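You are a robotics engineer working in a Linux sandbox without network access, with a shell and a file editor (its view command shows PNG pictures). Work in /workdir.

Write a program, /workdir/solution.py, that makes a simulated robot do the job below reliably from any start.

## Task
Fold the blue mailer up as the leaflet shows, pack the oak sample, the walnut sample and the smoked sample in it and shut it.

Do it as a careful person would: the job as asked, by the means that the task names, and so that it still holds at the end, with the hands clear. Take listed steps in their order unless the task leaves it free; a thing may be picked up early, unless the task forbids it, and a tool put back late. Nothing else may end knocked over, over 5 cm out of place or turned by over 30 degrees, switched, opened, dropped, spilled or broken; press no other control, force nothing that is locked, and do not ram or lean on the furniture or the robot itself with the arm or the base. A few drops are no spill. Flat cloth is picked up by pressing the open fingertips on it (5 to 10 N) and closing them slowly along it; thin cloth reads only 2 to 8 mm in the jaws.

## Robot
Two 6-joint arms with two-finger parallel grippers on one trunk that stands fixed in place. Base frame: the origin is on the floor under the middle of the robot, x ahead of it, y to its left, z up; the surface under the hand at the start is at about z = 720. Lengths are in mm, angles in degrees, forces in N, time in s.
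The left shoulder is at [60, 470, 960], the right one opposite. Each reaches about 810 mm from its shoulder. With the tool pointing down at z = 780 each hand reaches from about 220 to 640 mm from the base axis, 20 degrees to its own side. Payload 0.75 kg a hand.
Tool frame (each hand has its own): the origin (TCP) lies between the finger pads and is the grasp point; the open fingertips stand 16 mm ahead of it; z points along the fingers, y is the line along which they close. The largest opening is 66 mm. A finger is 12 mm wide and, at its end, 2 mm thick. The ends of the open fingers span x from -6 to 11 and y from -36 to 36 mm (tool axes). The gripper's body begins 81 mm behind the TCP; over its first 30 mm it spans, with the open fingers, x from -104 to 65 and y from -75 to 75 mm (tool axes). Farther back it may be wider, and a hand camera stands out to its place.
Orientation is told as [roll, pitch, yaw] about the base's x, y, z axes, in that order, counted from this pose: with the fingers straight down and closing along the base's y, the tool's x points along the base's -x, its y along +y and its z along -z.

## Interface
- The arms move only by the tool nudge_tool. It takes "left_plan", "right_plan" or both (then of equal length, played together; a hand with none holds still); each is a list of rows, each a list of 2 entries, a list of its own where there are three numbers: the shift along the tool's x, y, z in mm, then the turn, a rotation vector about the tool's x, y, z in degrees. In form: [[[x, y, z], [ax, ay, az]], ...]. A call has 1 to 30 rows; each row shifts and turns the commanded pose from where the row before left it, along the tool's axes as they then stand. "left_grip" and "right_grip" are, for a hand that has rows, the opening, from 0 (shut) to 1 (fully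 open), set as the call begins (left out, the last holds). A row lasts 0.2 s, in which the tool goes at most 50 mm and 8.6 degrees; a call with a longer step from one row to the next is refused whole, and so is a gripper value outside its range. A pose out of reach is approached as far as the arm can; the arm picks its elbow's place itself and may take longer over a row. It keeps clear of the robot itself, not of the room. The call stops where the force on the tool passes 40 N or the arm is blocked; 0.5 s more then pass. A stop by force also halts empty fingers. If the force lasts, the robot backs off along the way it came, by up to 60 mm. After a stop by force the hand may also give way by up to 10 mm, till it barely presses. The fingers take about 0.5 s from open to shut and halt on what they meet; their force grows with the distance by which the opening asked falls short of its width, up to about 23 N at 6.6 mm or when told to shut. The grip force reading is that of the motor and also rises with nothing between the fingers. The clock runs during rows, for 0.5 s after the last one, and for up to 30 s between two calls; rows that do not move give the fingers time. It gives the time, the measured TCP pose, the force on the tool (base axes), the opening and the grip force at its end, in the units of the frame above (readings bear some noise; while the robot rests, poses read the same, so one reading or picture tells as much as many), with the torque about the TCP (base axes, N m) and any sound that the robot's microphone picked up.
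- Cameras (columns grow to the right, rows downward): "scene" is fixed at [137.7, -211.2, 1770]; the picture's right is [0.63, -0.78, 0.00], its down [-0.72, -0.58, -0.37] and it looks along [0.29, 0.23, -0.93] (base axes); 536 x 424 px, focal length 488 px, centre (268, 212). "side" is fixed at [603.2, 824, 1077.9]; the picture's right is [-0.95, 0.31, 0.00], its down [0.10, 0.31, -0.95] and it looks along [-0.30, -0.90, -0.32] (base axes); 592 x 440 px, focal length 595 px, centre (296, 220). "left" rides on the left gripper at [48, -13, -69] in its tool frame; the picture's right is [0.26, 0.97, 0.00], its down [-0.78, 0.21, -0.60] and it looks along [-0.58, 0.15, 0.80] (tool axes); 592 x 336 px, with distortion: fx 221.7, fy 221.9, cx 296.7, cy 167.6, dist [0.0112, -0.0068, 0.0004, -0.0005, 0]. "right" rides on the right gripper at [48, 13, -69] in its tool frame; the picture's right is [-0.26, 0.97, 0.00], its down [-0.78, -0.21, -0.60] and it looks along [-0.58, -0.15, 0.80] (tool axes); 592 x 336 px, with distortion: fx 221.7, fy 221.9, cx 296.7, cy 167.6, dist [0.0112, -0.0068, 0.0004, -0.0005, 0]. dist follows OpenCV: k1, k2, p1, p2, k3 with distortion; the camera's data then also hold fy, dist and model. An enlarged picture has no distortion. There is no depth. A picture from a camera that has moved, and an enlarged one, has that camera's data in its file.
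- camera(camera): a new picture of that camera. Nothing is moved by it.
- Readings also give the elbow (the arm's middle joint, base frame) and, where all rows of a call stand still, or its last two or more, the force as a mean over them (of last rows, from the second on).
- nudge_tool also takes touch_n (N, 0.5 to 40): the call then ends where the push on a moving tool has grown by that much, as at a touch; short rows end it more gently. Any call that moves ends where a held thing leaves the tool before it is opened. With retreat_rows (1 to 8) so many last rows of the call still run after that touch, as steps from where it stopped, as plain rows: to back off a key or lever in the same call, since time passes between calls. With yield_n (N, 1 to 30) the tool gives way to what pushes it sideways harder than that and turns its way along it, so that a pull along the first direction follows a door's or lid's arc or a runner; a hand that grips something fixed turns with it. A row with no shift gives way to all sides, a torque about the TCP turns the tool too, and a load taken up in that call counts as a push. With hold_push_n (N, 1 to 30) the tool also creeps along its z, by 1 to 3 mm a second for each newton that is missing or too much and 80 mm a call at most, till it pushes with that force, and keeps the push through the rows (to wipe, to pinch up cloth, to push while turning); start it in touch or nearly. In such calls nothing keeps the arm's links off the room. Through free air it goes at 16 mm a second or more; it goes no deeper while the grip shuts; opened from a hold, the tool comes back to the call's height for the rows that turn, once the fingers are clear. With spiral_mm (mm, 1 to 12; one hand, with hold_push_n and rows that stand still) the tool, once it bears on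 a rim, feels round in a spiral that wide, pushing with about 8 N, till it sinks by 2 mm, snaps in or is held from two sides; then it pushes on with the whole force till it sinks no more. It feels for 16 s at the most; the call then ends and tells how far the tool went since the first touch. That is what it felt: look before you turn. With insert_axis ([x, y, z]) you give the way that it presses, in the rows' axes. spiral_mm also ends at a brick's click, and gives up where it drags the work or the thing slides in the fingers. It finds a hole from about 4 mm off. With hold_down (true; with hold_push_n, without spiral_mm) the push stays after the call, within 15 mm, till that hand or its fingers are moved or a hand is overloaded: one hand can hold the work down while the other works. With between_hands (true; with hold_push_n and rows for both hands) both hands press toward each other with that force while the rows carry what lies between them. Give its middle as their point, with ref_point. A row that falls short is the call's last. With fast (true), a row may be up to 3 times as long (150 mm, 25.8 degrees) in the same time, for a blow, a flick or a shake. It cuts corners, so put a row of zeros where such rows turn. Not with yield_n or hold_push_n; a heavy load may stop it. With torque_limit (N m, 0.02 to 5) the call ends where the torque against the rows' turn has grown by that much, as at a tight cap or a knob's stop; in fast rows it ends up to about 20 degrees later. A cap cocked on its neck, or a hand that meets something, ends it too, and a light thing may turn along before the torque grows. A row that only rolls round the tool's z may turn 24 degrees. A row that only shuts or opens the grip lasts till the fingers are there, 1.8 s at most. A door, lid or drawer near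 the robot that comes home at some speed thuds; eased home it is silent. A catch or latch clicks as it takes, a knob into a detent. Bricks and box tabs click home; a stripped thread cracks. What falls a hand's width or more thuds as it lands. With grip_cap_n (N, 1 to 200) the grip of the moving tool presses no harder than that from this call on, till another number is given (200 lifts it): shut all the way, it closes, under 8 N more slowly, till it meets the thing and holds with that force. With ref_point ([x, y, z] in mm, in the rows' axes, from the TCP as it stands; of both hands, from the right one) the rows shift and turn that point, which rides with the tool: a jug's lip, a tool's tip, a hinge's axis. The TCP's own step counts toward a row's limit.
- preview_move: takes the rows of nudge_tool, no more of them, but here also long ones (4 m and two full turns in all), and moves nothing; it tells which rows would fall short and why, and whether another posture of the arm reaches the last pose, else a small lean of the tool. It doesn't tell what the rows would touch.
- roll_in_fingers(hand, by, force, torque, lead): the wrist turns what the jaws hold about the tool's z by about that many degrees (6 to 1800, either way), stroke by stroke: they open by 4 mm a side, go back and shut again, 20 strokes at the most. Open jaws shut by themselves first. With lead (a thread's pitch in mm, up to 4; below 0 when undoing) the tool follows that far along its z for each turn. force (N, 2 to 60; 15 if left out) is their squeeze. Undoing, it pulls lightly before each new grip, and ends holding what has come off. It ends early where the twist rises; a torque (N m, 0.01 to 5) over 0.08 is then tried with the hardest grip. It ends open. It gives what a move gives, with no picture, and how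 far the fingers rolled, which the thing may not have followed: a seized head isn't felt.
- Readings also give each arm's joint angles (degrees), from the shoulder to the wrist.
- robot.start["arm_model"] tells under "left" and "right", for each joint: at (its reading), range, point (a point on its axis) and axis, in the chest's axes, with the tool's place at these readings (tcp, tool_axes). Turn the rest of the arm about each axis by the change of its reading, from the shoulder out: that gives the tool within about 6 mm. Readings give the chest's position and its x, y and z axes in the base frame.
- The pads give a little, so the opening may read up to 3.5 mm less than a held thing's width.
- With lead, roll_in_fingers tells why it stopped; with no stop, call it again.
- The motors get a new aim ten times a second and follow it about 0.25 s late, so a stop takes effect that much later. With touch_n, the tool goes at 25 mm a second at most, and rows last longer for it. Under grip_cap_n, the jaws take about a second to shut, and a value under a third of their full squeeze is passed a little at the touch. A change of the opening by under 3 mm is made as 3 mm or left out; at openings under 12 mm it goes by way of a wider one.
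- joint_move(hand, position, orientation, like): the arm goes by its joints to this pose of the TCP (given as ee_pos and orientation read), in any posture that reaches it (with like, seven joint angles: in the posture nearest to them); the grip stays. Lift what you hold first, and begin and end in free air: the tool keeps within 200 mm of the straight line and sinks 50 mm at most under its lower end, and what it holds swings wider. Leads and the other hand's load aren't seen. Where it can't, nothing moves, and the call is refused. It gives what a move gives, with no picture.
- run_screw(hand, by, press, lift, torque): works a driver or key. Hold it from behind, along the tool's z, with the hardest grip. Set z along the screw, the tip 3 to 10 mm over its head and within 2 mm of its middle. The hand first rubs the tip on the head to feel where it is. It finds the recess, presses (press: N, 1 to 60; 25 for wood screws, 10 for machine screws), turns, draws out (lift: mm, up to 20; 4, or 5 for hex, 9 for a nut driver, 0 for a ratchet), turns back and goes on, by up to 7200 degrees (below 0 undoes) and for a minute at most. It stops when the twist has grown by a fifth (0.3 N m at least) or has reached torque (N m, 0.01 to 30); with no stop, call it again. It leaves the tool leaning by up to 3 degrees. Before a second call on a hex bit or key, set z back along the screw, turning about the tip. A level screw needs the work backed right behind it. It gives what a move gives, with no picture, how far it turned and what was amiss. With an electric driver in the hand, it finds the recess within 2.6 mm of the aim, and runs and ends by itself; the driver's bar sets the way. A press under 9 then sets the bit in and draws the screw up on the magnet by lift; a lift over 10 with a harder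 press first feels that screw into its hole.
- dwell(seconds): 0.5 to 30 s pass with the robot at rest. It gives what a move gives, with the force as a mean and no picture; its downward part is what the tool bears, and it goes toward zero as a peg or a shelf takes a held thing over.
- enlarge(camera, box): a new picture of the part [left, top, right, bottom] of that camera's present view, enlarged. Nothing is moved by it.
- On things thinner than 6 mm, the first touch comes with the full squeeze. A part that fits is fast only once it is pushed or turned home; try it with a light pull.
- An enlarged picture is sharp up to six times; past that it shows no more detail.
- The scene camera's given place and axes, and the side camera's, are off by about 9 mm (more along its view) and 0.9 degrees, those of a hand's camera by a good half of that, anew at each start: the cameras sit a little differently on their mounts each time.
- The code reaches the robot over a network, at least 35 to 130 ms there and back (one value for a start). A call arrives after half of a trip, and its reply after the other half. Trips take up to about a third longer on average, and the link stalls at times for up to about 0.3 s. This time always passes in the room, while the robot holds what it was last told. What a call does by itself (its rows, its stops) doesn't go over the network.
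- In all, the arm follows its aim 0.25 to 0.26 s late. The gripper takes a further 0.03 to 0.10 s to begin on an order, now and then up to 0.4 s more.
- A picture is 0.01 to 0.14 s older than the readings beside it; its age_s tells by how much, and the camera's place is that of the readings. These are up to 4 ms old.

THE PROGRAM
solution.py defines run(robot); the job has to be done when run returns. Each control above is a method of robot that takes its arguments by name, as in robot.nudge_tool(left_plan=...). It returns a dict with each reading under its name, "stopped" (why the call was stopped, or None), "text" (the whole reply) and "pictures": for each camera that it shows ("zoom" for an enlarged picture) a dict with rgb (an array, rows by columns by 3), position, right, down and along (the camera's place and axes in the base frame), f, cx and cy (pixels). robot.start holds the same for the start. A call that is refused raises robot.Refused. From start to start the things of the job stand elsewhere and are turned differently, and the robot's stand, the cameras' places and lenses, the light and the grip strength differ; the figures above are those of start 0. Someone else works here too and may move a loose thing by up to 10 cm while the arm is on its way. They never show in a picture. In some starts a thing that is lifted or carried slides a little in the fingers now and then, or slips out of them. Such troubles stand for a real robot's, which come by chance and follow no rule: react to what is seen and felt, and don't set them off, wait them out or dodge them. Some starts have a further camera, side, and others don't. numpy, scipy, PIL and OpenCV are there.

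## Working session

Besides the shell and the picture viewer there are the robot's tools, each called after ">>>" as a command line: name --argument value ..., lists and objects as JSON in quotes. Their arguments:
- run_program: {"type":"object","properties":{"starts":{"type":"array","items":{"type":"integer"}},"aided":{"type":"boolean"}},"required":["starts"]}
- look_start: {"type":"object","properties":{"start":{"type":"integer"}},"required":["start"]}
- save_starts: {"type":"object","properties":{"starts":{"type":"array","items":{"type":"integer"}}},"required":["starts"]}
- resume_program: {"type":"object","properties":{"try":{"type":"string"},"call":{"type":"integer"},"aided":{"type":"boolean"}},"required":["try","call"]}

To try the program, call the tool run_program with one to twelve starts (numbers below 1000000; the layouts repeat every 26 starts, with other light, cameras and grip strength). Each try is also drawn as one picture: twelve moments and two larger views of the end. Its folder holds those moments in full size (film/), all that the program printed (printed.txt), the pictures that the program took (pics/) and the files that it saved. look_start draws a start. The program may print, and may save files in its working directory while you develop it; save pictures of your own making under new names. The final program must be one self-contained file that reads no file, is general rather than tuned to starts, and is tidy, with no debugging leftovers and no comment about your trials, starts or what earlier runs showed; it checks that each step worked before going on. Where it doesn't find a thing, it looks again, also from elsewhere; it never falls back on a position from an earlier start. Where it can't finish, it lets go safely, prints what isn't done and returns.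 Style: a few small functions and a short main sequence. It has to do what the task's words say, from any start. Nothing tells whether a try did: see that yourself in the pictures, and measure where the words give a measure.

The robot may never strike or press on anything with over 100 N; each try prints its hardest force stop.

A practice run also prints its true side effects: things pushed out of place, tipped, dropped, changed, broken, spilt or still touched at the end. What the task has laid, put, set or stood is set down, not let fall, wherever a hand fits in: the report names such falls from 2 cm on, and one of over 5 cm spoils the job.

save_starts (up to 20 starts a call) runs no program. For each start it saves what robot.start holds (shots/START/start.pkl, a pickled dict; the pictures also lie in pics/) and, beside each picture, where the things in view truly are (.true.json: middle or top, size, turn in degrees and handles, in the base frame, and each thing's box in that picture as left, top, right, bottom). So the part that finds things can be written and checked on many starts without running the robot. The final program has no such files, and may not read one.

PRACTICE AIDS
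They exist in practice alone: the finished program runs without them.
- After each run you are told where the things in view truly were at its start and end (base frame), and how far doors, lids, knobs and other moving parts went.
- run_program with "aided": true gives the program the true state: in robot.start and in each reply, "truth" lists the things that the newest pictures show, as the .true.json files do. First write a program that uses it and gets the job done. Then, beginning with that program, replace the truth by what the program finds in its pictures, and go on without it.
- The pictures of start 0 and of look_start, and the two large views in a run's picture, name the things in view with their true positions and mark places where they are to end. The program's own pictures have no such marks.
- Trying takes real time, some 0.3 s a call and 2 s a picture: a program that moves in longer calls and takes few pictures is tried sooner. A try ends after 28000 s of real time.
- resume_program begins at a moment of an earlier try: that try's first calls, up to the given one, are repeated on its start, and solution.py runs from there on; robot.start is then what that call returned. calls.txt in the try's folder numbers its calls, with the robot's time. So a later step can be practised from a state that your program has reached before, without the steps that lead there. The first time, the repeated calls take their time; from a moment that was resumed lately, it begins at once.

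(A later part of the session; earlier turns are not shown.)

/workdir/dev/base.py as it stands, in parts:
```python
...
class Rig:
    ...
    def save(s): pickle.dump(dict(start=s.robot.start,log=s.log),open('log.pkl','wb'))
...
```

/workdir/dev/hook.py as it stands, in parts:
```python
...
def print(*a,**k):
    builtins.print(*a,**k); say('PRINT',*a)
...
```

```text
truly, parts that move: blue mailer right back ear turns from 90 (shut) to 0 (open) degrees: 0 at the start, -29 to 149.5 on the way, 89.5 at the end; blue mailer right outer wall turns from 90 (shut) to 0 (open) degrees: -0 at the start, -0 to 90.4 on the way, 89.6 at the end; blue mailer right wall top turns from 90 (shut) to 0 (open) degrees: -0 at the start, -0.2 to 98.2 on the way, 81.3 at the end; blue mailer right lid wing turns from 90 (shut) to 0 (open) degrees: 0 at the start, -13.8 to 154.8 on the way, 90 at the end; blue mailer right inner wall turns from 90 (shut) to 0 (open) degrees: -0 at the start, -0 to 110.9 on the way, 97.9 at the end; blue mailer back wall turns from 90 (shut) to 0 (open) degrees: -0 at the start, -0 to 148.6 on the way, 91.2 at the end; blue mailer lid turns from 90 (shut) to 0 (open) degrees: -0 at the start, -4.5 to 91.5 on the way, 91.5 at the end; blue mailer right front ear turns from 90 (shut) to 0 (open) degrees: -0 at the start, -34.5 to 161.9 on the way, 89.5 at the end
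The mailer is folded, packed and shut.

start 183: the program ran to its end; ended at 1739 s after 783 calls; force stops 0; side effects: none; picture: runs/079_start183/film.png
truly, at the start (base frame, mm): blue mailer middle [321.0, -21.0, 721.0], turned -107.0 degrees; oak sample middle [636.0, 219.0, 728.0], turned 31.0 degrees; blue mailer inside top [325.0, -22.0, 723.0], turned -107.0 degrees; walnut sample middle [521.0, 218.0, 728.0], turned 79.0 degrees; smoked sample middle [570.0, -425.0, 728.0], turned 93.0 degrees; blue mailer right back ear middle [367.0, -147.0, 721.0], turned to 0.0 degrees (shut 90.0, open 0.0); spike ring middle [362.0, 655.0, 728.0], turned -134.0 degrees; blue mailer right lid wing middle [448.0, -163.0, 721.0], turned to 0.0 degrees (shut 90.0, open 0.0); spike ring middle [273.0, 655.0, 728.0], turned -180.0 degrees; blue mailer right outer wall middle [287.0, -135.0, 721.0], turned to -0.0 degrees (shut 90.0, open 0.0); blue mailer back wall middle [400.0, -44.0, 721.0], turned to -0.0 degrees (shut 90.0, open 0.0); blue mailer right wall top middle [277.0, -167.0, 721.0], turned to -0.0 degrees (shut 90.0, open 0.0); spike ring middle [451.0, 745.0, 728.0], turned -65.0 degrees; blue mailer lid middle [477.0, -68.0, 721.0], turned to -0.0 degrees (shut 90.0, open 0.0); spike ring middle [451.0, 655.0, 728.0], turned -88.0 degrees; blue mailer right inner wall middle [268.0, -199.0, 721.0], turned to -0.0 degrees (shut 90.0, open 0.0)
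truly, at the end (base frame, mm): blue mailer middle [375.0, -5.0, 721.0], turned -92.0 degrees; oak sample middle [376.0, 22.0, 731.0], turned -3.0 degrees; blue mailer inside top [379.0, -5.0, 723.0], turned -92.0 degrees; walnut sample middle [375.0, -31.0, 731.0], turned -2.0 degrees; smoked sample middle [379.0, -2.0, 747.0], turned 177.0 degrees; brass wing nut middle [348.0, 368.0, 730.0], turned -20.0 degrees; blue mailer left wall top middle [377.0, 80.0, 782.0], turned to 93.6 degrees (shut 90.0, open 0.0); blue mailer right wall top middle [372.0, -90.0, 783.0], turned to 80.4 degrees (shut 90.0, open 0.0); steel collar middle [423.0, 370.0, 725.0], turned 180.0 degrees; blue mailer left outer wall middle [378.0, 84.0, 752.0], turned to 89.6 degrees (shut 90.0, open 0.0); blue mailer left front ear middle [348.0, 81.0, 751.0], turned to 89.4 degrees (shut 90.0, open 0.0); blue mailer left inner wall middle [377.0, 77.0, 752.0], turned to 85.7 degrees (shut 90.0, open 0.0); blue mailer left lid wing middle [378.0, 72.0, 758.0], turned to 91.7 degrees (shut 90.0, open 0.0); blue mailer right outer wall middle [372.0, -93.0, 752.0], turned to 89.6 degrees (shut 90.0, open 0.0); blue mailer left back ear middle [406.0, 80.0, 750.0], turned to 89.5 degrees (shut 90.0, open 0.0); blue mailer right front ear middle [343.0, -89.0, 751.0], turned to 89.5 degrees (shut 90.0, open 0.0)
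truly, parts that move: blue mailer right back ear turns from 90 (shut) to 0 (open) degrees: 0 at the start, -39.7 to 150.3 on the way, 89.5 at the end; blue mailer right lid wing turns from 90 (shut) to 0 (open) degrees: 0 at the start, -17.2 to 148.3 on the way, 89 at the end; blue mailer right outer wall turns from 90 (shut) to 0 (open) degrees: -0 at the start, -0 to 90.4 on the way, 89.6 at the end; blue mailer back wall turns from 90 (shut) to 0 (open) degrees: -0 at the start, -0 to 151.3 on the way, 90.7 at the end; blue mailer right wall top turns from 90 (shut) to 0 (open) degrees: -0 at the start, -0.2 to 98.4 on the way, 80.4 at the end; blue mailer lid turns from 90 (shut) to 0 (open) degrees: -0 at the start, -4.9 to 91.5 on the way, 91.5 at the end; blue mailer right inner wall turns from 90 (shut) to 0 (open) degrees: -0 at the start, -0 to 110.4 on the way, 98.9 at the end; blue mailer left inner wall turns from 90 (shut) to 0 (open) degrees: -0 at the start, -0 to 109.1 on the way, 85.7 at the end
The mailer is folded, packed and shut.

start 184: the program ran to its end; ended at 1820 s after 759 calls; force stops 0; side effects: none; picture: runs/079_start184/film.png
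truly, at the start (base frame, mm): blue mailer middle [345.0, 123.0, 721.0], turned -123.0 degrees; oak sample middle [430.0, 424.0, 728.0], turned -101.0 degrees; blue mailer inside top [349.0, 121.0, 723.0], turned -123.0 degrees; walnut sample middle [552.0, 236.0, 728.0], turned -84.0 degrees; smoked sample middle [510.0, -160.0, 728.0], turned 179.0 degrees; blue mailer right back ear middle [355.0, -11.0, 721.0], turned to 0.0 degrees (shut 90.0, open 0.0); blue mailer right lid wing middle [429.0, -48.0, 721.0], turned to 0.0 degrees (shut 90.0, open 0.0); blue mailer right outer wall middle [281.0, 23.0, 721.0], turned to -0.0 degrees (shut 90.0, open 0.0); blue mailer right wall top middle [263.0, -6.0, 721.0], turned to -0.0 degrees (shut 90.0, open 0.0); blue mailer right inner wall middle [245.0, -33.0, 721.0], turned to -0.0 degrees (shut 90.0, open 0.0); blue mailer left front ear middle [335.0, 257.0, 721.0], turned to -0.0 degrees (shut 90.0, open 0.0); blue mailer back wall middle [414.0, 79.0, 721.0], turned to -0.0 degrees (shut 90.0, open 0.0); blue mailer lid middle [482.0, 36.0, 721.0], turned to -0.0 degrees (shut 90.0, open 0.0); blue mailer left outer wall middle [409.0, 223.0, 721.0], turned to -0.0 degrees (shut 90.0, open 0.0); blue mailer left wall top middle [428.0, 252.0, 721.0], turned to -0.0 degrees (shut 90.0, open 0.0); blue mailer left inner wall middle [445.0, 280.0, 721.0], turned to -0.0 degrees (shut 90.0, open 0.0)
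truly, at the end (base frame, mm): blue mailer middle [373.0, 6.0, 721.0], turned -92.0 degrees; oak sample middle [374.0, 37.0, 731.0], turned 175.0 degrees; blue mailer inside top [377.0, 6.0, 723.0], turned -92.0 degrees; walnut sample middle [369.0, -19.0, 731.0], turned -2.0 degrees; smoked sample middle [373.0, 5.0, 747.0], turned 177.0 degrees; blue mailer left wall top middle [377.0, 91.0, 782.0], turned to 92.2 degrees (shut 90.0, open 0.0); blue mailer right wall top middle [369.0, -79.0, 783.0], turned to 81.3 degrees (shut 90.0, open 0.0); blue mailer left outer wall middle [377.0, 95.0, 752.0], turned to 89.6 degrees (shut 90.0, open 0.0); blue mailer left front ear middle [347.0, 92.0, 751.0], turned to 89.4 degrees (shut 90.0, open 0.0); blue mailer left inner wall middle [376.0, 87.0, 753.0], turned to 87.1 degrees (shut 90.0, open 0.0); blue mailer left lid wing middle [378.0, 82.0, 758.0], turned to 91.9 degrees (shut 90.0, open 0.0); blue mailer left back ear middle [405.0, 90.0, 750.0], turned to 89.5 degrees (shut 90.0, open 0.0); blue mailer right outer wall middle [369.0, -82.0, 752.0], turned to 89.6 degrees (shut 90.0, open 0.0); blue mailer right front ear middle [340.0, -78.0, 751.0], turned to 89.4 degrees (shut 90.0, open 0.0); blue mailer right inner wall middle [370.0, -75.0, 754.0], turned to 98.0 degrees (shut 90.0, open 0.0); blue mailer right lid wing middle [371.0, -71.0, 758.0], turned to 89.0 degrees (shut 90.0, open 0.0)
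truly, parts that move: blue mailer right back ear turns from 90 (shut) to 0 (open) degrees: 0 at the start, -30.6 to 152.3 on the way, 89.5 at the end; blue mailer right lid wing turns from 90 (shut) to 0 (open) degrees: 0 at the start, -16.5 to 150.8 on the way, 89 at the end; blue mailer right outer wall turns from 90 (shut) to 0 (open) degrees: -0 at the start, -0 to 90.4 on the way, 89.6 at the end; blue mailer right wall top turns from 90 (shut) to 0 (open) degrees: -0 at the start, -0.2 to 98.4 on the way, 81.3 at the end; blue mailer right inner wall turns from 90 (shut) to 0 (open) degrees: -0 at the start, -0 to 111.4 on the way, 98 at the end; blue mailer left front ear turns from 90 (shut) to 0 (open) degrees: -0 at the start, -32.4 to 143.7 on the way, 89.4 at the end; blue mailer back wall turns from 90 (shut) to 0 (open) degrees: -0 at the start, -0 to 149.1 on the way, 90.3 at the end; blue mailer lid turns from 90 (shut) to 0 (open) degrees: -0 at the start, -4.2 to 91.5 on the way, 91.5 at the end
The mailer is folded, packed and shut.

start 185: the program ran to its end; ended at 1953 s after 832 calls; force stops 1, the hardest at 40 N; side effects: none; picture: runs/079_start185/film.png
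truly, at the start (base frame, mm): blue mailer middle [357.0, 131.0, 721.0], turned -128.0 degrees; oak sample middle [558.0, 467.0, 728.0], turned 158.0 degrees; blue mailer inside top [360.0, 128.0, 723.0], turned -128.0 degrees; walnut sample middle [537.0, 367.0, 728.0], turned 111.0 degrees; smoked sample middle [438.0, -160.0, 728.0], turned -4.0 degrees; blue mailer right wall top middle [263.0, 11.0, 721.0], turned to -0.0 degrees (shut 90.0, open 0.0); blue mailer right outer wall middle [284.0, 37.0, 721.0], turned to -0.0 degrees (shut 90.0, open 0.0); blue mailer right inner wall middle [242.0, -15.0, 721.0], turned to -0.0 degrees (shut 90.0, open 0.0); blue mailer right back ear middle [354.0, -4.0, 721.0], turned to 0.0 degrees (shut 90.0, open 0.0); blue mailer right front ear middle [227.0, 96.0, 721.0], turned to -0.0 degrees (shut 90.0, open 0.0); blue mailer right lid wing middle [423.0, -48.0, 721.0], turned to 0.0 degrees (shut 90.0, open 0.0); blue mailer back wall middle [422.0, 80.0, 721.0], turned to -0.0 degrees (shut 90.0, open 0.0); blue mailer front wall middle [293.0, 181.0, 721.0], turned to 0.0 degrees (shut 90.0, open 0.0); blue mailer lid middle [485.0, 30.0, 721.0], turned to -0.0 degrees (shut 90.0, open 0.0); brass wing nut middle [348.0, 568.0, 730.0], turned -20.0 degrees; steel collar middle [423.0, 570.0, 725.0], turned 180.0 degrees
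truly, at the end (base frame, mm): blue mailer middle [381.0, -3.0, 721.0], turned -91.0 degrees; oak sample middle [383.0, 26.0, 731.0], turned 179.0 degrees; blue mailer inside top [385.0, -3.0, 723.0], turned -91.0 degrees; walnut sample middle [384.0, -29.0, 731.0], turned 0.0 degrees; smoked sample middle [384.0, -1.0, 747.0], turned -1.0 degrees; blue mailer left wall top middle [383.0, 83.0, 782.0], turned to 94.2 degrees (shut 90.0, open 0.0); blue mailer right wall top middle [380.0, -88.0, 783.0], turned to 83.7 degrees (shut 90.0, open 0.0); blue mailer left outer wall middle [383.0, 86.0, 752.0], turned to 89.6 degrees (shut 90.0, open 0.0); blue mailer left front ear middle [354.0, 83.0, 751.0], turned to 89.5 degrees (shut 90.0, open 0.0); blue mailer right outer wall middle [380.0, -91.0, 752.0], turned to 89.6 degrees (shut 90.0, open 0.0); blue mailer left inner wall middle [383.0, 79.0, 752.0], turned to 85.1 degrees (shut 90.0, open 0.0); blue mailer left lid wing middle [384.0, 74.0, 758.0], turned to 91.1 degrees (shut 90.0, open 0.0); blue mailer right front ear middle [351.0, -87.0, 751.0], turned to 89.4 degrees (shut 90.0, open 0.0); blue mailer right inner wall middle [380.0, -84.0, 754.0], turned to 95.6 degrees (shut 90.0, open 0.0); blue mailer right lid wing middle [381.0, -80.0, 758.0], turned to 89.0 degrees (shut 90.0, open 0.0); blue mailer left back ear middle [411.0, 82.0, 750.0], turned to 89.5 degrees (shut 90.0, open 0.0)
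truly, parts that move: blue mailer right wall top turns from 90 (shut) to 0 (open) degrees: -0 at the start, -0.2 to 98.3 on the way, 83.7 at the end; blue mailer right outer wall turns from 90 (shut) to 0 (open) degrees: -0 at the start, -0 to 90.4 on the way, 89.6 at the end; blue mailer right inner wall turns from 90 (shut) to 0 (open) degrees: -0 at the start, -0 to 108.3 on the way, 95.6 at the end; blue mailer right back ear turns from 90 (shut) to 0 (open) degrees: 0 at the start, -30.2 to 152.2 on the way, 89.5 at the end; blue mailer right front ear turns from 90 (shut) to 0 (open) degrees: -0 at the start, -27.8 to 161.7 on the way, 89.4 at the end; blue mailer right lid wing turns from 90 (shut) to 0 (open) degrees: 0 at the start, -15 to 149.5 on the way, 89 at the end; blue mailer back wall turns from 90 (shut) to 0 (open) degrees: -0 at the start, -0 to 148.9 on the way, 91.2 at the end; blue mailer front wall turns from 90 (shut) to 0 (open) degrees: 0 at the start, 0 to 148.5 on the way, 89.2 at the end
lift front: stopped in row 8 (left hand): the force on the tool passed its limit at 40 N (the readings are from after the stop); the commanded pose is now the measured one
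The mailer is folded, packed and shut.

start 186: the program ran to its end; ended at 1779 s after 792 calls; force stops 0; side effects: none; picture: runs/079_start186/film.png
truly, at the start (base frame, mm): blue mailer middle [311.0, -6.0, 721.0], turned -100.0 degrees; oak sample middle [375.0, 255.0, 728.0], turned 140.0 degrees; blue mailer inside top [315.0, -7.0, 723.0], turned -100.0 degrees; walnut sample middle [494.0, 227.0, 728.0], turned 91.0 degrees; smoked sample middle [617.0, -228.0, 728.0], turned -7.0 degrees; blue mailer right outer wall middle [290.0, -123.0, 721.0], turned to -0.0 degrees (shut 90.0, open 0.0); blue mailer right back ear middle [371.0, -126.0, 721.0], turned to 0.0 degrees (shut 90.0, open 0.0); blue mailer right wall top middle [283.0, -156.0, 721.0], turned to -0.0 degrees (shut 90.0, open 0.0); blue mailer right inner wall middle [278.0, -189.0, 721.0], turned to -0.0 degrees (shut 90.0, open 0.0); blue mailer right front ear middle [212.0, -97.0, 721.0], turned to -0.0 degrees (shut 90.0, open 0.0); blue mailer back wall middle [392.0, -21.0, 721.0], turned to -0.0 degrees (shut 90.0, open 0.0); blue mailer right lid wing middle [453.0, -133.0, 721.0], turned to 0.0 degrees (shut 90.0, open 0.0); blue mailer left wall top middle [338.0, 144.0, 721.0], turned to -0.0 degrees (shut 90.0, open 0.0); blue mailer left inner wall middle [344.0, 177.0, 721.0], turned to -0.0 degrees (shut 90.0, open 0.0); blue mailer left outer wall middle [332.0, 111.0, 721.0], turned to -0.0 degrees (shut 90.0, open 0.0); blue mailer left front ear middle [251.0, 114.0, 721.0], turned to -0.0 degrees (shut 90.0, open 0.0)
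truly, at the end (base frame, mm): blue mailer middle [374.0, -4.0, 721.0], turned -93.0 degrees; oak sample middle [375.0, 23.0, 731.0], turned 0.0 degrees; blue mailer inside top [378.0, -4.0, 723.0], turned -93.0 degrees; walnut sample middle [373.0, -29.0, 731.0], turned -2.0 degrees; smoked sample middle [372.0, -10.0, 747.0], turned -1.0 degrees; blue mailer left wall top middle [378.0, 81.0, 782.0], turned to 94.6 degrees (shut 90.0, open 0.0); blue mailer right wall top middle [370.0, -89.0, 783.0], turned to 81.9 degrees (shut 90.0, open 0.0); blue mailer left outer wall middle [378.0, 85.0, 752.0], turned to 89.6 degrees (shut 90.0, open 0.0); blue mailer left front ear middle [348.0, 83.0, 751.0], turned to 89.4 degrees (shut 90.0, open 0.0); blue mailer right outer wall middle [370.0, -92.0, 752.0], turned to 89.6 degrees (shut 90.0, open 0.0); blue mailer right front ear middle [341.0, -87.0, 751.0], turned to 89.5 degrees (shut 90.0, open 0.0); blue mailer left inner wall middle [377.0, 78.0, 752.0], turned to 84.8 degrees (shut 90.0, open 0.0); blue mailer left lid wing middle [379.0, 73.0, 758.0], turned to 91.0 degrees (shut 90.0, open 0.0); blue mailer right inner wall middle [370.0, -85.0, 754.0], turned to 97.4 degrees (shut 90.0, open 0.0); blue mailer right lid wing middle [372.0, -81.0, 758.0], turned to 90.3 degrees (shut 90.0, open 0.0); blue mailer left back ear middle [406.0, 80.0, 750.0], turned to 89.5 degrees (shut 90.0, open 0.0)
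truly, parts that move: blue mailer right outer wall turns from 90 (shut) to 0 (open) degrees: -0 at the start, -0 to 90.4 on the way, 89.6 at the end; blue mailer right back ear turns from 90 (shut) to 0 (open) degrees: 0 at the start, -32.7 to 154.5 on the way, 89.5 at the end; blue mailer right wall top turns from 90 (shut) to 0 (open) degrees: -0 at the start, -0.2 to 98.3 on the way, 81.9 at the end; blue mailer right inner wall turns from 90 (shut) to 0 (open) degrees: -0 at the start, -0 to 109.8 on the way, 97.4 at the end; blue mailer right front ear turns from 90 (shut) to 0 (open) degrees: -0 at the start, -35.2 to 162.7 on the way, 89.5 at the end; blue mailer back wall turns from 90 (shut) to 0 (open) degrees: -0 at the start, -0 to 149.5 on the way, 90.9 at the end; blue mailer right lid wing turns from 90 (shut) to 0 (open) degrees: 0 at the start, -16 to 155.1 on the way, 90.3 at the end; blue mailer left wall top turns from 90 (shut) to 0 (open) degrees: -0 at the start, -0.6 to 98.3 on the way, 94.6 at the end
The mailer is folded, packed and shut.

start 187: the program ran to its end; ended at 1820 s after 777 calls; force stops 0; side effects: none; picture: runs/079_start187/film.png
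truly, at the start (base frame, mm): blue mailer middle [320.0, -88.0, 721.0], turned -113.0 degrees; oak sample middle [417.0, 250.0, 728.0], turned -126.0 degrees; blue mailer inside top [323.0, -89.0, 723.0], turned -113.0 degrees; walnut sample middle [523.0, 43.0, 728.0], turned 32.0 degrees; smoked sample middle [481.0, -346.0, 728.0], turned -169.0 degrees; blue mailer left inner wall middle [392.0, 83.0, 721.0], turned to -0.0 degrees (shut 90.0, open 0.0); blue mailer left wall top middle [379.0, 53.0, 721.0], turned to -0.0 degrees (shut 90.0, open 0.0); blue mailer left front ear middle [287.0, 43.0, 721.0], turned to -0.0 degrees (shut 90.0, open 0.0); blue mailer left outer wall middle [366.0, 22.0, 721.0], turned to -0.0 degrees (shut 90.0, open 0.0); blue mailer right back ear middle [352.0, -218.0, 721.0], turned to 0.0 degrees (shut 90.0, open 0.0); blue mailer right lid wing middle [431.0, -243.0, 721.0], turned to 0.0 degrees (shut 90.0, open 0.0); blue mailer right outer wall middle [273.0, -197.0, 721.0], turned to -0.0 degrees (shut 90.0, open 0.0); blue mailer left back ear middle [436.0, -20.0, 721.0], turned to 0.0 degrees (shut 90.0, open 0.0); blue mailer right wall top middle [260.0, -228.0, 721.0], turned to -0.0 degrees (shut 90.0, open 0.0); blue mailer back wall middle [395.0, -120.0, 721.0], turned to -0.0 degrees (shut 90.0, open 0.0); blue mailer right inner wall middle [247.0, -259.0, 721.0], turned to -0.0 degrees (shut 90.0, open 0.0)
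truly, at the end (base frame, mm): blue mailer middle [367.0, 1.0, 721.0], turned -94.0 degrees; oak sample middle [371.0, 35.0, 731.0], turned 174.0 degrees; blue mailer inside top [371.0, 1.0, 723.0], turned -94.0 degrees; walnut sample middle [366.0, -24.0, 731.0], turned -4.0 degrees; smoked sample middle [366.0, -2.0, 747.0], turned -4.0 degrees; blue mailer left wall top middle [374.0, 86.0, 782.0], turned to 94.6 degrees (shut 90.0, open 0.0); steel collar middle [373.0, 370.0, 725.0], turned 180.0 degrees; brass wing nut middle [298.0, 368.0, 730.0], turned -20.0 degrees; blue mailer right wall top middle [361.0, -83.0, 783.0], turned to 80.5 degrees (shut 90.0, open 0.0); blue mailer left outer wall middle [374.0, 90.0, 752.0], turned to 89.6 degrees (shut 90.0, open 0.0); blue mailer left front ear middle [344.0, 88.0, 751.0], turned to 89.5 degrees (shut 90.0, open 0.0); blue mailer right outer wall middle [361.0, -87.0, 752.0], turned to 89.6 degrees (shut 90.0, open 0.0); blue mailer left lid wing middle [374.0, 79.0, 758.0], turned to 89.0 degrees (shut 90.0, open 0.0); six-sided core middle [458.0, 435.0, 798.0], turned -90.0 degrees; blue mailer left inner wall middle [373.0, 83.0, 752.0], turned to 84.7 degrees (shut 90.0, open 0.0); blue mailer right inner wall middle [362.0, -80.0, 754.0], turned to 98.8 degrees (shut 90.0, open 0.0)
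truly, parts that move: blue mailer left inner wall turns from 90 (shut) to 0 (open) degrees: -0 at the start, -0 to 109.1 on the way, 84.7 at the end; blue mailer left wall top turns from 90 (shut) to 0 (open) degrees: -0 at the start, -0.7 to 98.3 on the way, 94.6 at the end; blue mailer left front ear turns from 90 (shut) to 0 (open) degrees: -0 at the start, -31.4 to 155.1 on the way, 89.5 at the end; blue mailer left outer wall turns from 90 (shut) to 0 (open) degrees: -0 at the start, -0.6 to 90.4 on the way, 89.6 at the end; blue mailer right back ear turns from 90 (shut) to 0 (open) degrees: 0 at the start, -45.2 to 146 on the way, 89.5 at the end; blue mailer right lid wing turns from 90 (shut) to 0 (open) degrees: 0 at the start, -15.5 to 148.2 on the way, 89 at the end; blue mailer right outer wall turns from 90 (shut) to 0 (open) degrees: -0 at the start, -0 to 90.4 on the way, 89.6 at the end; blue mailer left back ear turns from 90 (shut) to 0 (open) degrees: 0 at the start, -45.2 to 151 on the way, 89.5 at the end
The mailer is folded, packed and shut.

start 188: the program ran to its end; ended at 1778 s after 784 calls; force stops 0; side effects: none; picture: runs/079_start188/film.png
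truly, at the start (base frame, mm): blue mailer middle [304.0, 100.0, 721.0], turned -110.0 degrees; oak sample middle [397.0, 398.0, 728.0], turned 156.0 degrees; blue mailer inside top [308.0, 99.0, 723.0], turned -110.0 degrees; walnut sample middle [555.0, 302.0, 728.0], turned 113.0 degrees; smoked sample middle [386.0, -193.0, 728.0], turned -63.0 degrees; blue mailer right back ear middle [344.0, -28.0, 721.0], turned to 0.0 degrees (shut 90.0, open 0.0); blue mailer right lid wing middle [424.0, -48.0, 721.0], turned to 0.0 degrees (shut 90.0, open 0.0); blue mailer right outer wall middle [264.0, -12.0, 721.0], turned to -0.0 degrees (shut 90.0, open 0.0); blue mailer right wall top middle [253.0, -43.0, 721.0], turned to -0.0 degrees (shut 90.0, open 0.0); blue mailer right inner wall middle [242.0, -74.0, 721.0], turned to -0.0 degrees (shut 90.0, open 0.0); blue mailer back wall middle [382.0, 73.0, 721.0], turned to -0.0 degrees (shut 90.0, open 0.0); blue mailer left inner wall middle [367.0, 275.0, 721.0], turned to -0.0 degrees (shut 90.0, open 0.0); blue mailer lid middle [457.0, 46.0, 721.0], turned to -0.0 degrees (shut 90.0, open 0.0); blue mailer left wall top middle [356.0, 244.0, 721.0], turned to -0.0 degrees (shut 90.0, open 0.0); blue mailer left outer wall middle [344.0, 213.0, 721.0], turned to -0.0 degrees (shut 90.0, open 0.0); blue mailer right front ear middle [192.0, 26.0, 721.0], turned to -0.0 degrees (shut 90.0, open 0.0)
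truly, at the end (base frame, mm): blue mailer middle [379.0, 6.0, 721.0], turned -92.0 degrees; oak sample middle [382.0, 32.0, 731.0], turned -4.0 degrees; blue mailer inside top [383.0, 6.0, 723.0], turned -92.0 degrees; walnut sample middle [382.0, -21.0, 731.0], turned -5.0 degrees; smoked sample middle [382.0, 9.0, 747.0], turned -3.0 degrees; blue mailer left wall top middle [382.0, 91.0, 782.0], turned to 94.0 degrees (shut 90.0, open 0.0); blue mailer right wall top middle [376.0, -79.0, 783.0], turned to 81.6 degrees (shut 90.0, open 0.0); blue mailer left outer wall middle [382.0, 94.0, 752.0], turned to 89.6 degrees (shut 90.0, open 0.0); blue mailer left front ear middle [352.0, 92.0, 751.0], turned to 89.4 degrees (shut 90.0, open 0.0); blue mailer left lid wing middle [383.0, 83.0, 758.0], turned to 89.4 degrees (shut 90.0, open 0.0); blue mailer left inner wall middle [381.0, 87.0, 752.0], turned to 85.3 degrees (shut 90.0, open 0.0); blue mailer right outer wall middle [376.0, -83.0, 752.0], turned to 89.6 degrees (shut 90.0, open 0.0); blue mailer left back ear middle [410.0, 90.0, 750.0], turned to 89.5 degrees (shut 90.0, open 0.0); blue mailer right front ear middle [346.0, -78.0, 751.0], turned to 89.5 degrees (shut 90.0, open 0.0); blue mailer right inner wall middle [376.0, -76.0, 754.0], turned to 97.6 degrees (shut 90.0, open 0.0); blue mailer right lid wing middle [377.0, -71.0, 758.0], turned to 90.9 degrees (shut 90.0, open 0.0)
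truly, parts that move: blue mailer right back ear turns from 90 (shut) to 0 (open) degrees: 0 at the start, -42.7 to 154.1 on the way, 89.5 at the end; blue mailer right lid wing turns from 90 (shut) to 0 (open) degrees: 0 at the start, -16.6 to 156.2 on the way, 90.9 at the end; blue mailer right outer wall turns from 90 (shut) to 0 (open) degrees: -0 at the start, -0 to 90.4 on the way, 89.6 at the end; blue mailer right wall top turns from 90 (shut) to 0 (open) degrees: -0 at the start, -0.2 to 99.3 on the way, 81.6 at the end; blue mailer right inner wall turns from 90 (shut) to 0 (open) degrees: -0 at the start, -0 to 107.1 on the way, 97.6 at the end; blue mailer back wall turns from 90 (shut) to 0 (open) degrees: -0 at the start, -0 to 152.2 on the way, 88.5 at the end; blue mailer left inner wall turns from 90 (shut) to 0 (open) degrees: -0 at the start, -0 to 108.7 on the way, 85.3 at the end; blue mailer lid turns from 90 (shut) to 0 (open) degrees: -0 at the start, -4.2 to 91.5 on the way, 91.5 at the end
set aside: the sample is not where it should be
The mailer is folded, packed and shut.

start 189: the program ran to its end; ended at 1744 s after 769 calls; force stops 0; side effects: none; picture: runs/079_start189/film.png
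truly, at the start (base frame, mm): blue mailer middle [350.0, -101.0, 721.0], turned -97.0 degrees; oak sample middle [438.0, 324.0, 728.0], turned -170.0 degrees; blue mailer inside top [354.0, -102.0, 723.0], turned -97.0 degrees; walnut sample middle [485.0, 185.0, 728.0], turned -5.0 degrees; smoked sample middle [451.0, -335.0, 728.0], turned 119.0 degrees; blue mailer left inner wall middle [374.0, 83.0, 721.0], turned to -0.0 degrees (shut 90.0, open 0.0); blue mailer left wall top middle [369.0, 50.0, 721.0], turned to -0.0 degrees (shut 90.0, open 0.0); blue mailer front wall middle [269.0, -91.0, 721.0], turned to 0.0 degrees (shut 90.0, open 0.0); blue mailer right outer wall middle [335.0, -219.0, 721.0], turned to -0.0 degrees (shut 90.0, open 0.0); blue mailer right front ear middle [257.0, -198.0, 721.0], turned to -0.0 degrees (shut 90.0, open 0.0); blue mailer left outer wall middle [365.0, 17.0, 721.0], turned to -0.0 degrees (shut 90.0, open 0.0); blue mailer left front ear middle [284.0, 16.0, 721.0], turned to -0.0 degrees (shut 90.0, open 0.0); blue mailer back wall middle [432.0, -112.0, 721.0], turned to -0.0 degrees (shut 90.0, open 0.0); blue mailer right wall top middle [331.0, -253.0, 721.0], turned to -0.0 degrees (shut 90.0, open 0.0); blue mailer right back ear middle [417.0, -218.0, 721.0], turned to 0.0 degrees (shut 90.0, open 0.0); blue mailer right inner wall middle [327.0, -286.0, 721.0], turned to -0.0 degrees (shut 90.0, open 0.0)
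truly, at the end (base frame, mm): blue mailer middle [379.0, -6.0, 721.0], turned -92.0 degrees; oak sample middle [383.0, 31.0, 731.0], turned 177.0 degrees; blue mailer inside top [383.0, -6.0, 723.0], turned -92.0 degrees; walnut sample middle [383.0, -29.0, 731.0], turned -2.0 degrees; smoked sample middle [381.0, -5.0, 747.0], turned 178.0 degrees; blue mailer right wall top middle [376.0, -91.0, 783.0], turned to 81.9 degrees (shut 90.0, open 0.0); blue mailer left wall top middle [383.0, 79.0, 782.0], turned to 94.3 degrees (shut 90.0, open 0.0); blue mailer right outer wall middle [376.0, -95.0, 752.0], turned to 89.6 degrees (shut 90.0, open 0.0); blue mailer left outer wall middle [383.0, 82.0, 752.0], turned to 89.6 degrees (shut 90.0, open 0.0); blue mailer left front ear middle [353.0, 80.0, 751.0], turned to 89.4 degrees (shut 90.0, open 0.0); blue mailer right front ear middle [347.0, -90.0, 751.0], turned to 89.4 degrees (shut 90.0, open 0.0); blue mailer right inner wall middle [376.0, -88.0, 754.0], turned to 97.3 degrees (shut 90.0, open 0.0); blue mailer right lid wing middle [378.0, -84.0, 758.0], turned to 89.0 degrees (shut 90.0, open 0.0); blue mailer left inner wall middle [383.0, 75.0, 752.0], turned to 85.0 degrees (shut 90.0, open 0.0); blue mailer left lid wing middle [384.0, 71.0, 758.0], turned to 90.0 degrees (shut 90.0, open 0.0); blue mailer right back ear middle [404.0, -92.0, 750.0], turned to 89.5 degrees (shut 90.0, open 0.0)
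truly, parts that move: blue mailer left inner wall turns from 90 (shut) to 0 (open) degrees: -0 at the start, -0 to 108.7 on the way, 85 at the end; blue mailer left wall top turns from 90 (shut) to 0 (open) degrees: -0 at the start, -0.7 to 98.2 on the way, 94.3 at the end; blue mailer front wall turns from 90 (shut) to 0 (open) degrees: 0 at the start, 0 to 149.2 on the way, 89.3 at the end; blue mailer right outer wall turns from 90 (shut) to 0 (open) degrees: -0 at the start, -0 to 90.4 on the way, 89.6 at the end; blue mailer right front ear turns from 90 (shut) to 0 (open) degrees: -0 at the start, -29.9 to 145.7 on the way, 89.4 at the end; blue mailer left outer wall turns from 90 (shut) to 0 (open) degrees: -0 at the start, -0.5 to 90.4 on the way, 89.6 at the end; blue mailer left front ear turns from 90 (shut) to 0 (open) degrees: -0 at the start, -29.9 to 145 on the way, 89.4 at the end; blue mailer back wall turns from 90 (shut) to 0 (open) degrees: -0 at the start, -0 to 149.8 on the way, 88.7 at the end
The mailer is folded, packed and shut.

start 190: the program ran to its end; ended at 1827 s after 812 calls; force stops 0; side effects: none; picture: runs/079_start190/film.png
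truly, at the start (base frame, mm): blue mailer middle [281.0, -6.0, 721.0], turned -110.0 degrees; oak sample middle [526.0, 168.0, 728.0], turned -92.0 degrees; blue mailer inside top [285.0, -8.0, 723.0], turned -110.0 degrees; walnut sample middle [441.0, 312.0, 728.0], turned -146.0 degrees; smoked sample middle [446.0, -270.0, 728.0], turned -91.0 degrees; blue mailer right outer wall middle [240.0, -118.0, 721.0], turned to -0.0 degrees (shut 90.0, open 0.0); blue mailer right back ear middle [320.0, -135.0, 721.0], turned to 0.0 degrees (shut 90.0, open 0.0); blue mailer back wall middle [358.0, -35.0, 721.0], turned to -0.0 degrees (shut 90.0, open 0.0); blue mailer right wall top middle [229.0, -150.0, 721.0], turned to -0.0 degrees (shut 90.0, open 0.0); blue mailer right front ear middle [168.0, -80.0, 721.0], turned to -0.0 degrees (shut 90.0, open 0.0); blue mailer front wall middle [204.0, 21.0, 721.0], turned to 0.0 degrees (shut 90.0, open 0.0); blue mailer right inner wall middle [217.0, -181.0, 721.0], turned to -0.0 degrees (shut 90.0, open 0.0); blue mailer right lid wing middle [400.0, -155.0, 721.0], turned to 0.0 degrees (shut 90.0, open 0.0); blue mailer lid middle [434.0, -62.0, 721.0], turned to -0.0 degrees (shut 90.0, open 0.0); blue mailer left inner wall middle [344.0, 168.0, 721.0], turned to -0.0 degrees (shut 90.0, open 0.0); blue mailer left back ear middle [393.0, 67.0, 721.0], turned to 0.0 degrees (shut 90.0, open 0.0)
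truly, at the end (base frame, mm): blue mailer middle [367.0, -2.0, 721.0], turned -92.0 degrees; oak sample middle [369.0, 26.0, 731.0], turned -4.0 degrees; blue mailer inside top [371.0, -2.0, 723.0], turned -92.0 degrees; walnut sample middle [365.0, -28.0, 731.0], turned 179.0 degrees; smoked sample middle [368.0, -2.0, 747.0], turned -2.0 degrees; blue mailer left wall top middle [370.0, 83.0, 782.0], turned to 94.5 degrees (shut 90.0, open 0.0); blue mailer right wall top middle [363.0, -87.0, 783.0], turned to 82.2 degrees (shut 90.0, open 0.0); blue mailer left outer wall middle [370.0, 86.0, 752.0], turned to 89.6 degrees (shut 90.0, open 0.0); blue mailer right outer wall middle [363.0, -91.0, 752.0], turned to 89.6 degrees (shut 90.0, open 0.0); blue mailer left front ear middle [341.0, 84.0, 751.0], turned to 89.5 degrees (shut 90.0, open 0.0); blue mailer right front ear middle [334.0, -86.0, 751.0], turned to 89.4 degrees (shut 90.0, open 0.0); blue mailer right inner wall middle [363.0, -84.0, 754.0], turned to 97.0 degrees (shut 90.0, open 0.0); blue mailer left lid wing middle [371.0, 75.0, 758.0], turned to 89.0 degrees (shut 90.0, open 0.0); blue mailer left inner wall middle [370.0, 79.0, 752.0], turned to 84.8 degrees (shut 90.0, open 0.0); blue mailer right lid wing middle [365.0, -80.0, 758.0], turned to 89.0 degrees (shut 90.0, open 0.0); blue mailer right back ear middle [392.0, -88.0, 750.0], turned to 89.5 degrees (shut 90.0, open 0.0)
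truly, parts that move: blue mailer right outer wall turns from 90 (shut) to 0 (open) degrees: -0 at the start, -0 to 90.4 on the way, 89.6 at the end; blue mailer right back ear turns from 90 (shut) to 0 (open) degrees: 0 at the start, -36.7 to 153.6 on the way, 89.5 at the end; blue mailer back wall turns from 90 (shut) to 0 (open) degrees: -0 at the start, -0 to 150.6 on the way, 91.2 at the end; blue mailer right wall top turns from 90 (shut) to 0 (open) degrees: -0 at the start, -0.2 to 98.3 on the way, 82.2 at the end; blue mailer right front ear turns from 90 (shut) to 0 (open) degrees: -0 at the start, -32 to 161.7 on the way, 89.4 at the end; blue mailer front wall turns from 90 (shut) to 0 (open) degrees: 0 at the start, 0 to 149.7 on the way, 89.3 at the end; blue mailer right inner wall turns from 90 (shut) to 0 (open) degrees: -0 at the start, -0 to 109.8 on the way, 97 at the end; blue mailer right lid wing turns from 90 (shut) to 0 (open) degrees: 0 at the start, -14 to 150.7 on the way, 89 at the end
The mailer is folded, packed and shut.

start 191: the program ran to its end; ended at 1833 s after 815 calls; force stops 0; side effects: none; picture: runs/079_start191/film.png
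truly, at the start (base frame, mm): blue mailer middle [311.0, -34.0, 721.0], turned -52.0 degrees; oak sample middle [463.0, 248.0, 728.0], turned 57.0 degrees; blue mailer inside top [314.0, -32.0, 723.0], turned -52.0 degrees; walnut sample middle [466.0, 408.0, 728.0], turned 25.0 degrees; smoked sample middle [553.0, -261.0, 728.0], turned 124.0 degrees; blue mailer right outer wall middle [384.0, -129.0, 721.0], turned to -0.0 degrees (shut 90.0, open 0.0); blue mailer right front ear middle [313.0, -168.0, 721.0], turned to -0.0 degrees (shut 90.0, open 0.0); blue mailer front wall middle [246.0, -84.0, 721.0], turned to 0.0 degrees (shut 90.0, open 0.0); blue mailer right back ear middle [440.0, -70.0, 721.0], turned to 0.0 degrees (shut 90.0, open 0.0); blue mailer back wall middle [376.0, 16.0, 721.0], turned to -0.0 degrees (shut 90.0, open 0.0); blue mailer right wall top middle [404.0, -155.0, 721.0], turned to -0.0 degrees (shut 90.0, open 0.0); blue mailer right inner wall middle [424.0, -182.0, 721.0], turned to -0.0 degrees (shut 90.0, open 0.0); blue mailer right lid wing middle [500.0, -14.0, 721.0], turned to 0.0 degrees (shut 90.0, open 0.0); blue mailer left outer wall middle [239.0, 60.0, 721.0], turned to -0.0 degrees (shut 90.0, open 0.0); blue mailer lid middle [440.0, 65.0, 721.0], turned to -0.0 degrees (shut 90.0, open 0.0); blue mailer left front ear middle [182.0, 2.0, 721.0], turned to -0.0 degrees (shut 90.0, open 0.0)
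truly, at the end (base frame, mm): blue mailer middle [369.0, 0.0, 721.0], turned -93.0 degrees; oak sample middle [375.0, 31.0, 731.0], turned -6.0 degrees; blue mailer inside top [373.0, -1.0, 723.0], turned -93.0 degrees; walnut sample middle [373.0, -26.0, 731.0], turned -4.0 degrees; smoked sample middle [373.0, 2.0, 747.0], turned 175.0 degrees; blue mailer left wall top middle [375.0, 85.0, 783.0], turned to 87.3 degrees (shut 90.0, open 0.0); blue mailer right wall top middle [364.0, -85.0, 783.0], turned to 80.5 degrees (shut 90.0, open 0.0); blue mailer left outer wall middle [375.0, 88.0, 752.0], turned to 89.5 degrees (shut 90.0, open 0.0); blue mailer left front ear middle [345.0, 86.0, 751.0], turned to 89.4 degrees (shut 90.0, open 0.0); blue mailer left inner wall middle [374.0, 81.0, 753.0], turned to 92.0 degrees (shut 90.0, open 0.0); blue mailer right outer wall middle [364.0, -89.0, 752.0], turned to 89.6 degrees (shut 90.0, open 0.0); blue mailer left lid wing middle [375.0, 75.0, 758.0], turned to 94.1 degrees (shut 90.0, open 0.0); blue mailer left back ear middle [403.0, 83.0, 750.0], turned to 89.5 degrees (shut 90.0, open 0.0); blue mailer right inner wall middle [365.0, -82.0, 754.0], turned to 98.7 degrees (shut 90.0, open 0.0); blue mailer right front ear middle [335.0, -84.0, 751.0], turned to 89.5 degrees (shut 90.0, open 0.0); blue mailer right lid wing middle [366.0, -78.0, 758.0], turned to 89.0 degrees (shut 90.0, open 0.0)
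truly, parts that move: blue mailer right outer wall turns from 90 (shut) to 0 (open) degrees: -0 at the start, -0 to 90.4 on the way, 89.6 at the end; blue mailer right front ear turns from 90 (shut) to 0 (open) degrees: -0 at the start, -25.5 to 150.8 on the way, 89.5 at the end; blue mailer front wall turns from 90 (shut) to 0 (open) degrees: 0 at the start, 0 to 147.5 on the way, 89.3 at the end; blue mailer right back ear turns from 90 (shut) to 0 (open) degrees: 0 at the start, -37.7 to 149.5 on the way, 89.5 at the end; blue mailer back wall turns from 90 (shut) to 0 (open) degrees: -0 at the start, -0 to 150.8 on the way, 88.8 at the end; blue mailer right wall top turns from 90 (shut) to 0 (open) degrees: -0 at the start, -0.2 to 98.4 on the way, 80.5 at the end; blue mailer right inner wall turns from 90 (shut) to 0 (open) degrees: -0 at the start, -0 to 108.4 on the way, 98.7 at the end; blue mailer right lid wing turns from 90 (shut) to 0 (open) degrees: 0 at the start, -15.6 to 151 on the way, 89 at the end
The mailer is folded, packed and shut.
```

```bash
cd /workdir; python3 - <<'E'
from PIL import Image, ImageDraw
import glob
W=330
out=Image.new('RGB',(W*4,262*3))
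for k,d in enumerate(sorted(glob.glob('runs/079_start*'))):
    f=sorted(glob.glob(d+'/pics/*_zoom.png'))[-1]
    im=Image.open(f).convert('RGB'); im=im.resize((W,int(im.height*W/im.width)))
    ImageDraw.Draw(im).text((4,4),d[-3:],fill='yellow'); out.paste(im,((k%4)*W,(k//4)*262))
out.save('dev/a.png')
fs=[f for f in sorted(glob.glob('runs/079_start188/pics/*.png')) if 70<int(f.split('/')[-1][:3])<150]
print([f.split('/')[-1] for f in fs])
sc=[f for f in fs if 'scene' in f][:4]
out=Image.new('RGB',(536*2,424*2))
for k,f in enumerate(sc):
    im=Image.open(f).convert('RGB'); ImageDraw.Draw(im).text((4,4),f.split('/')[-1],fill='yellow'); out.paste(im,((k%2)*536,(k//2)*424))
out.save('dev/b.png')
E
```

```text
['072_right.png', '075_right.png', '080_scene.png', '081_zoom.png', '083_left.png', '084_zoom.png', '088_scene.png', '089_left.png', '090_right.png', '096_right.png', '103_right.png', '111_left.png', '112_zoom.png', '115_scene.png', '116_left.png', '117_right.png', '123_right.png', '127_right.png', '145_left.png', '146_zoom.png', '149_scene.png']
```

View /workdir/dev/a.png

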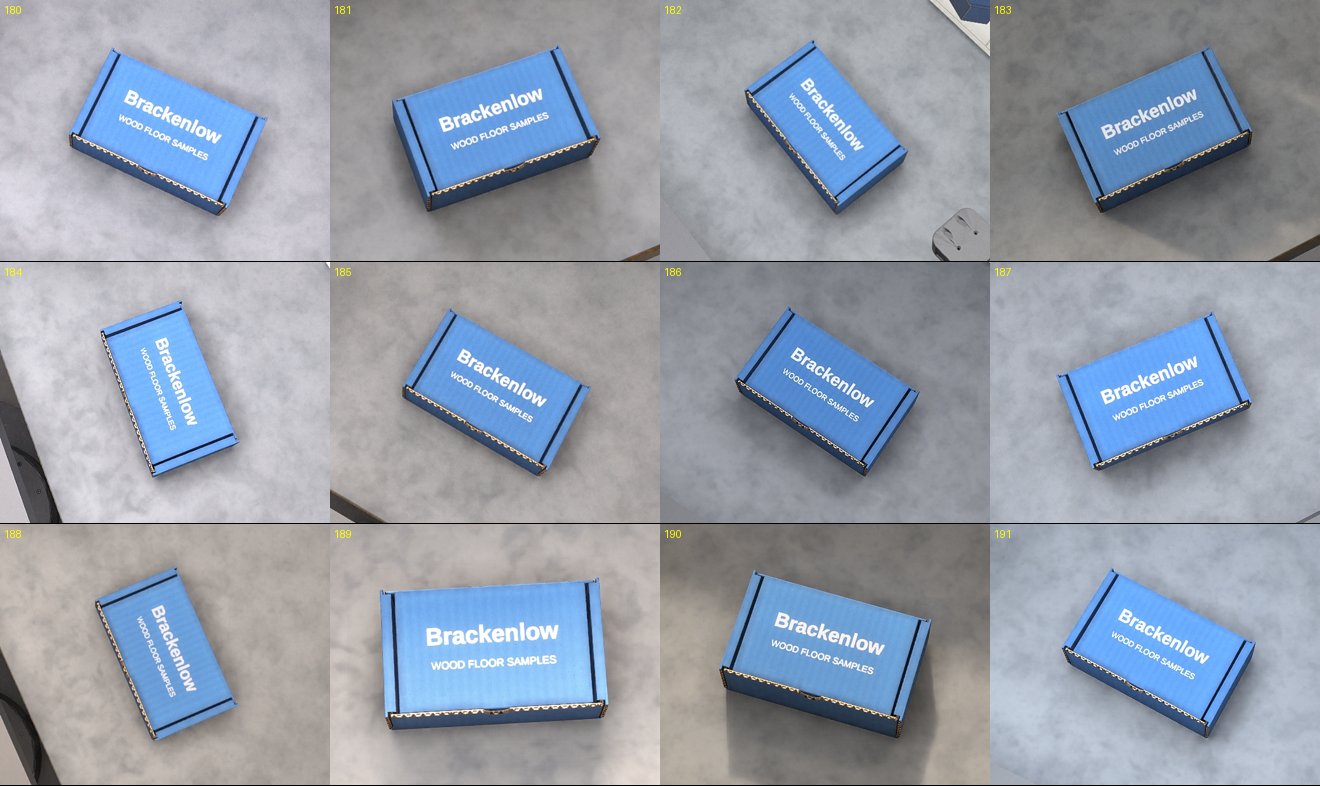

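View /workdir/dev/b.png

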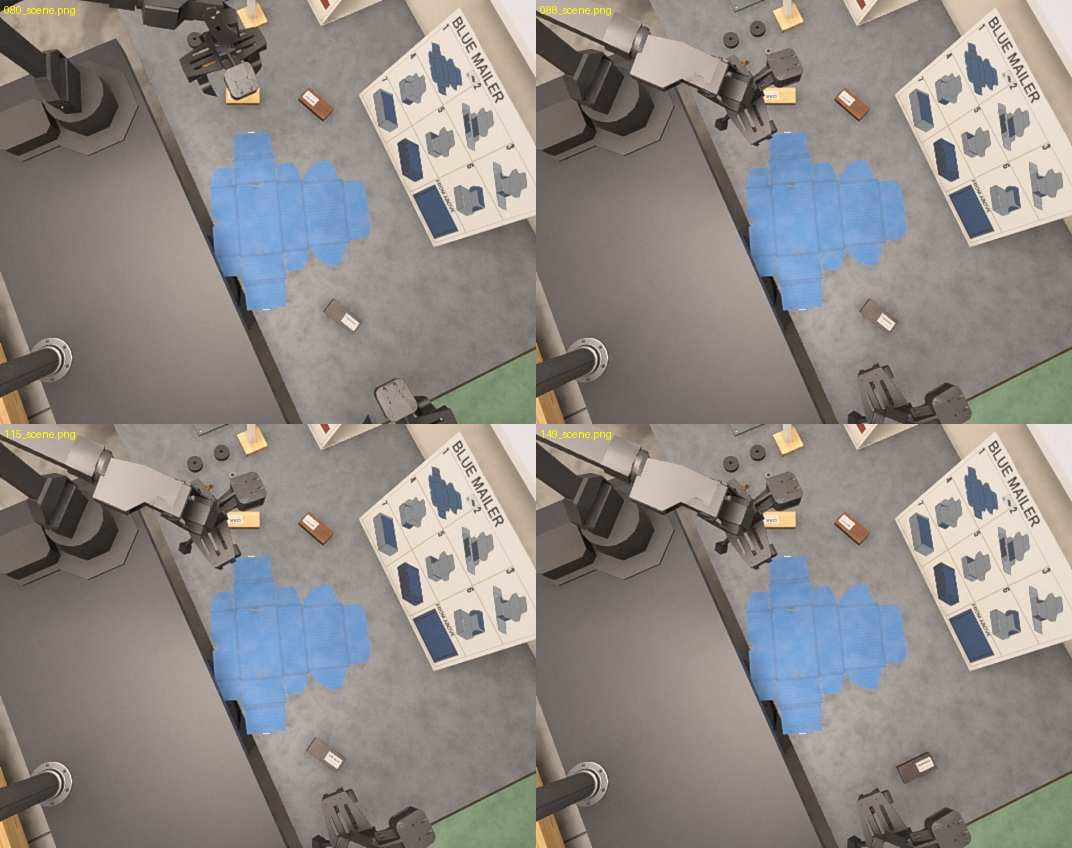

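```bash
cd /workdir && cmp solution.py runs/079_start180/solution.py && echo "final file = tested file" && grep -n -E "open\(|pickle|truth|\.save\(" solution.py; wc -l solution.py
```

```text
final file = tested file
1880 solution.py
```

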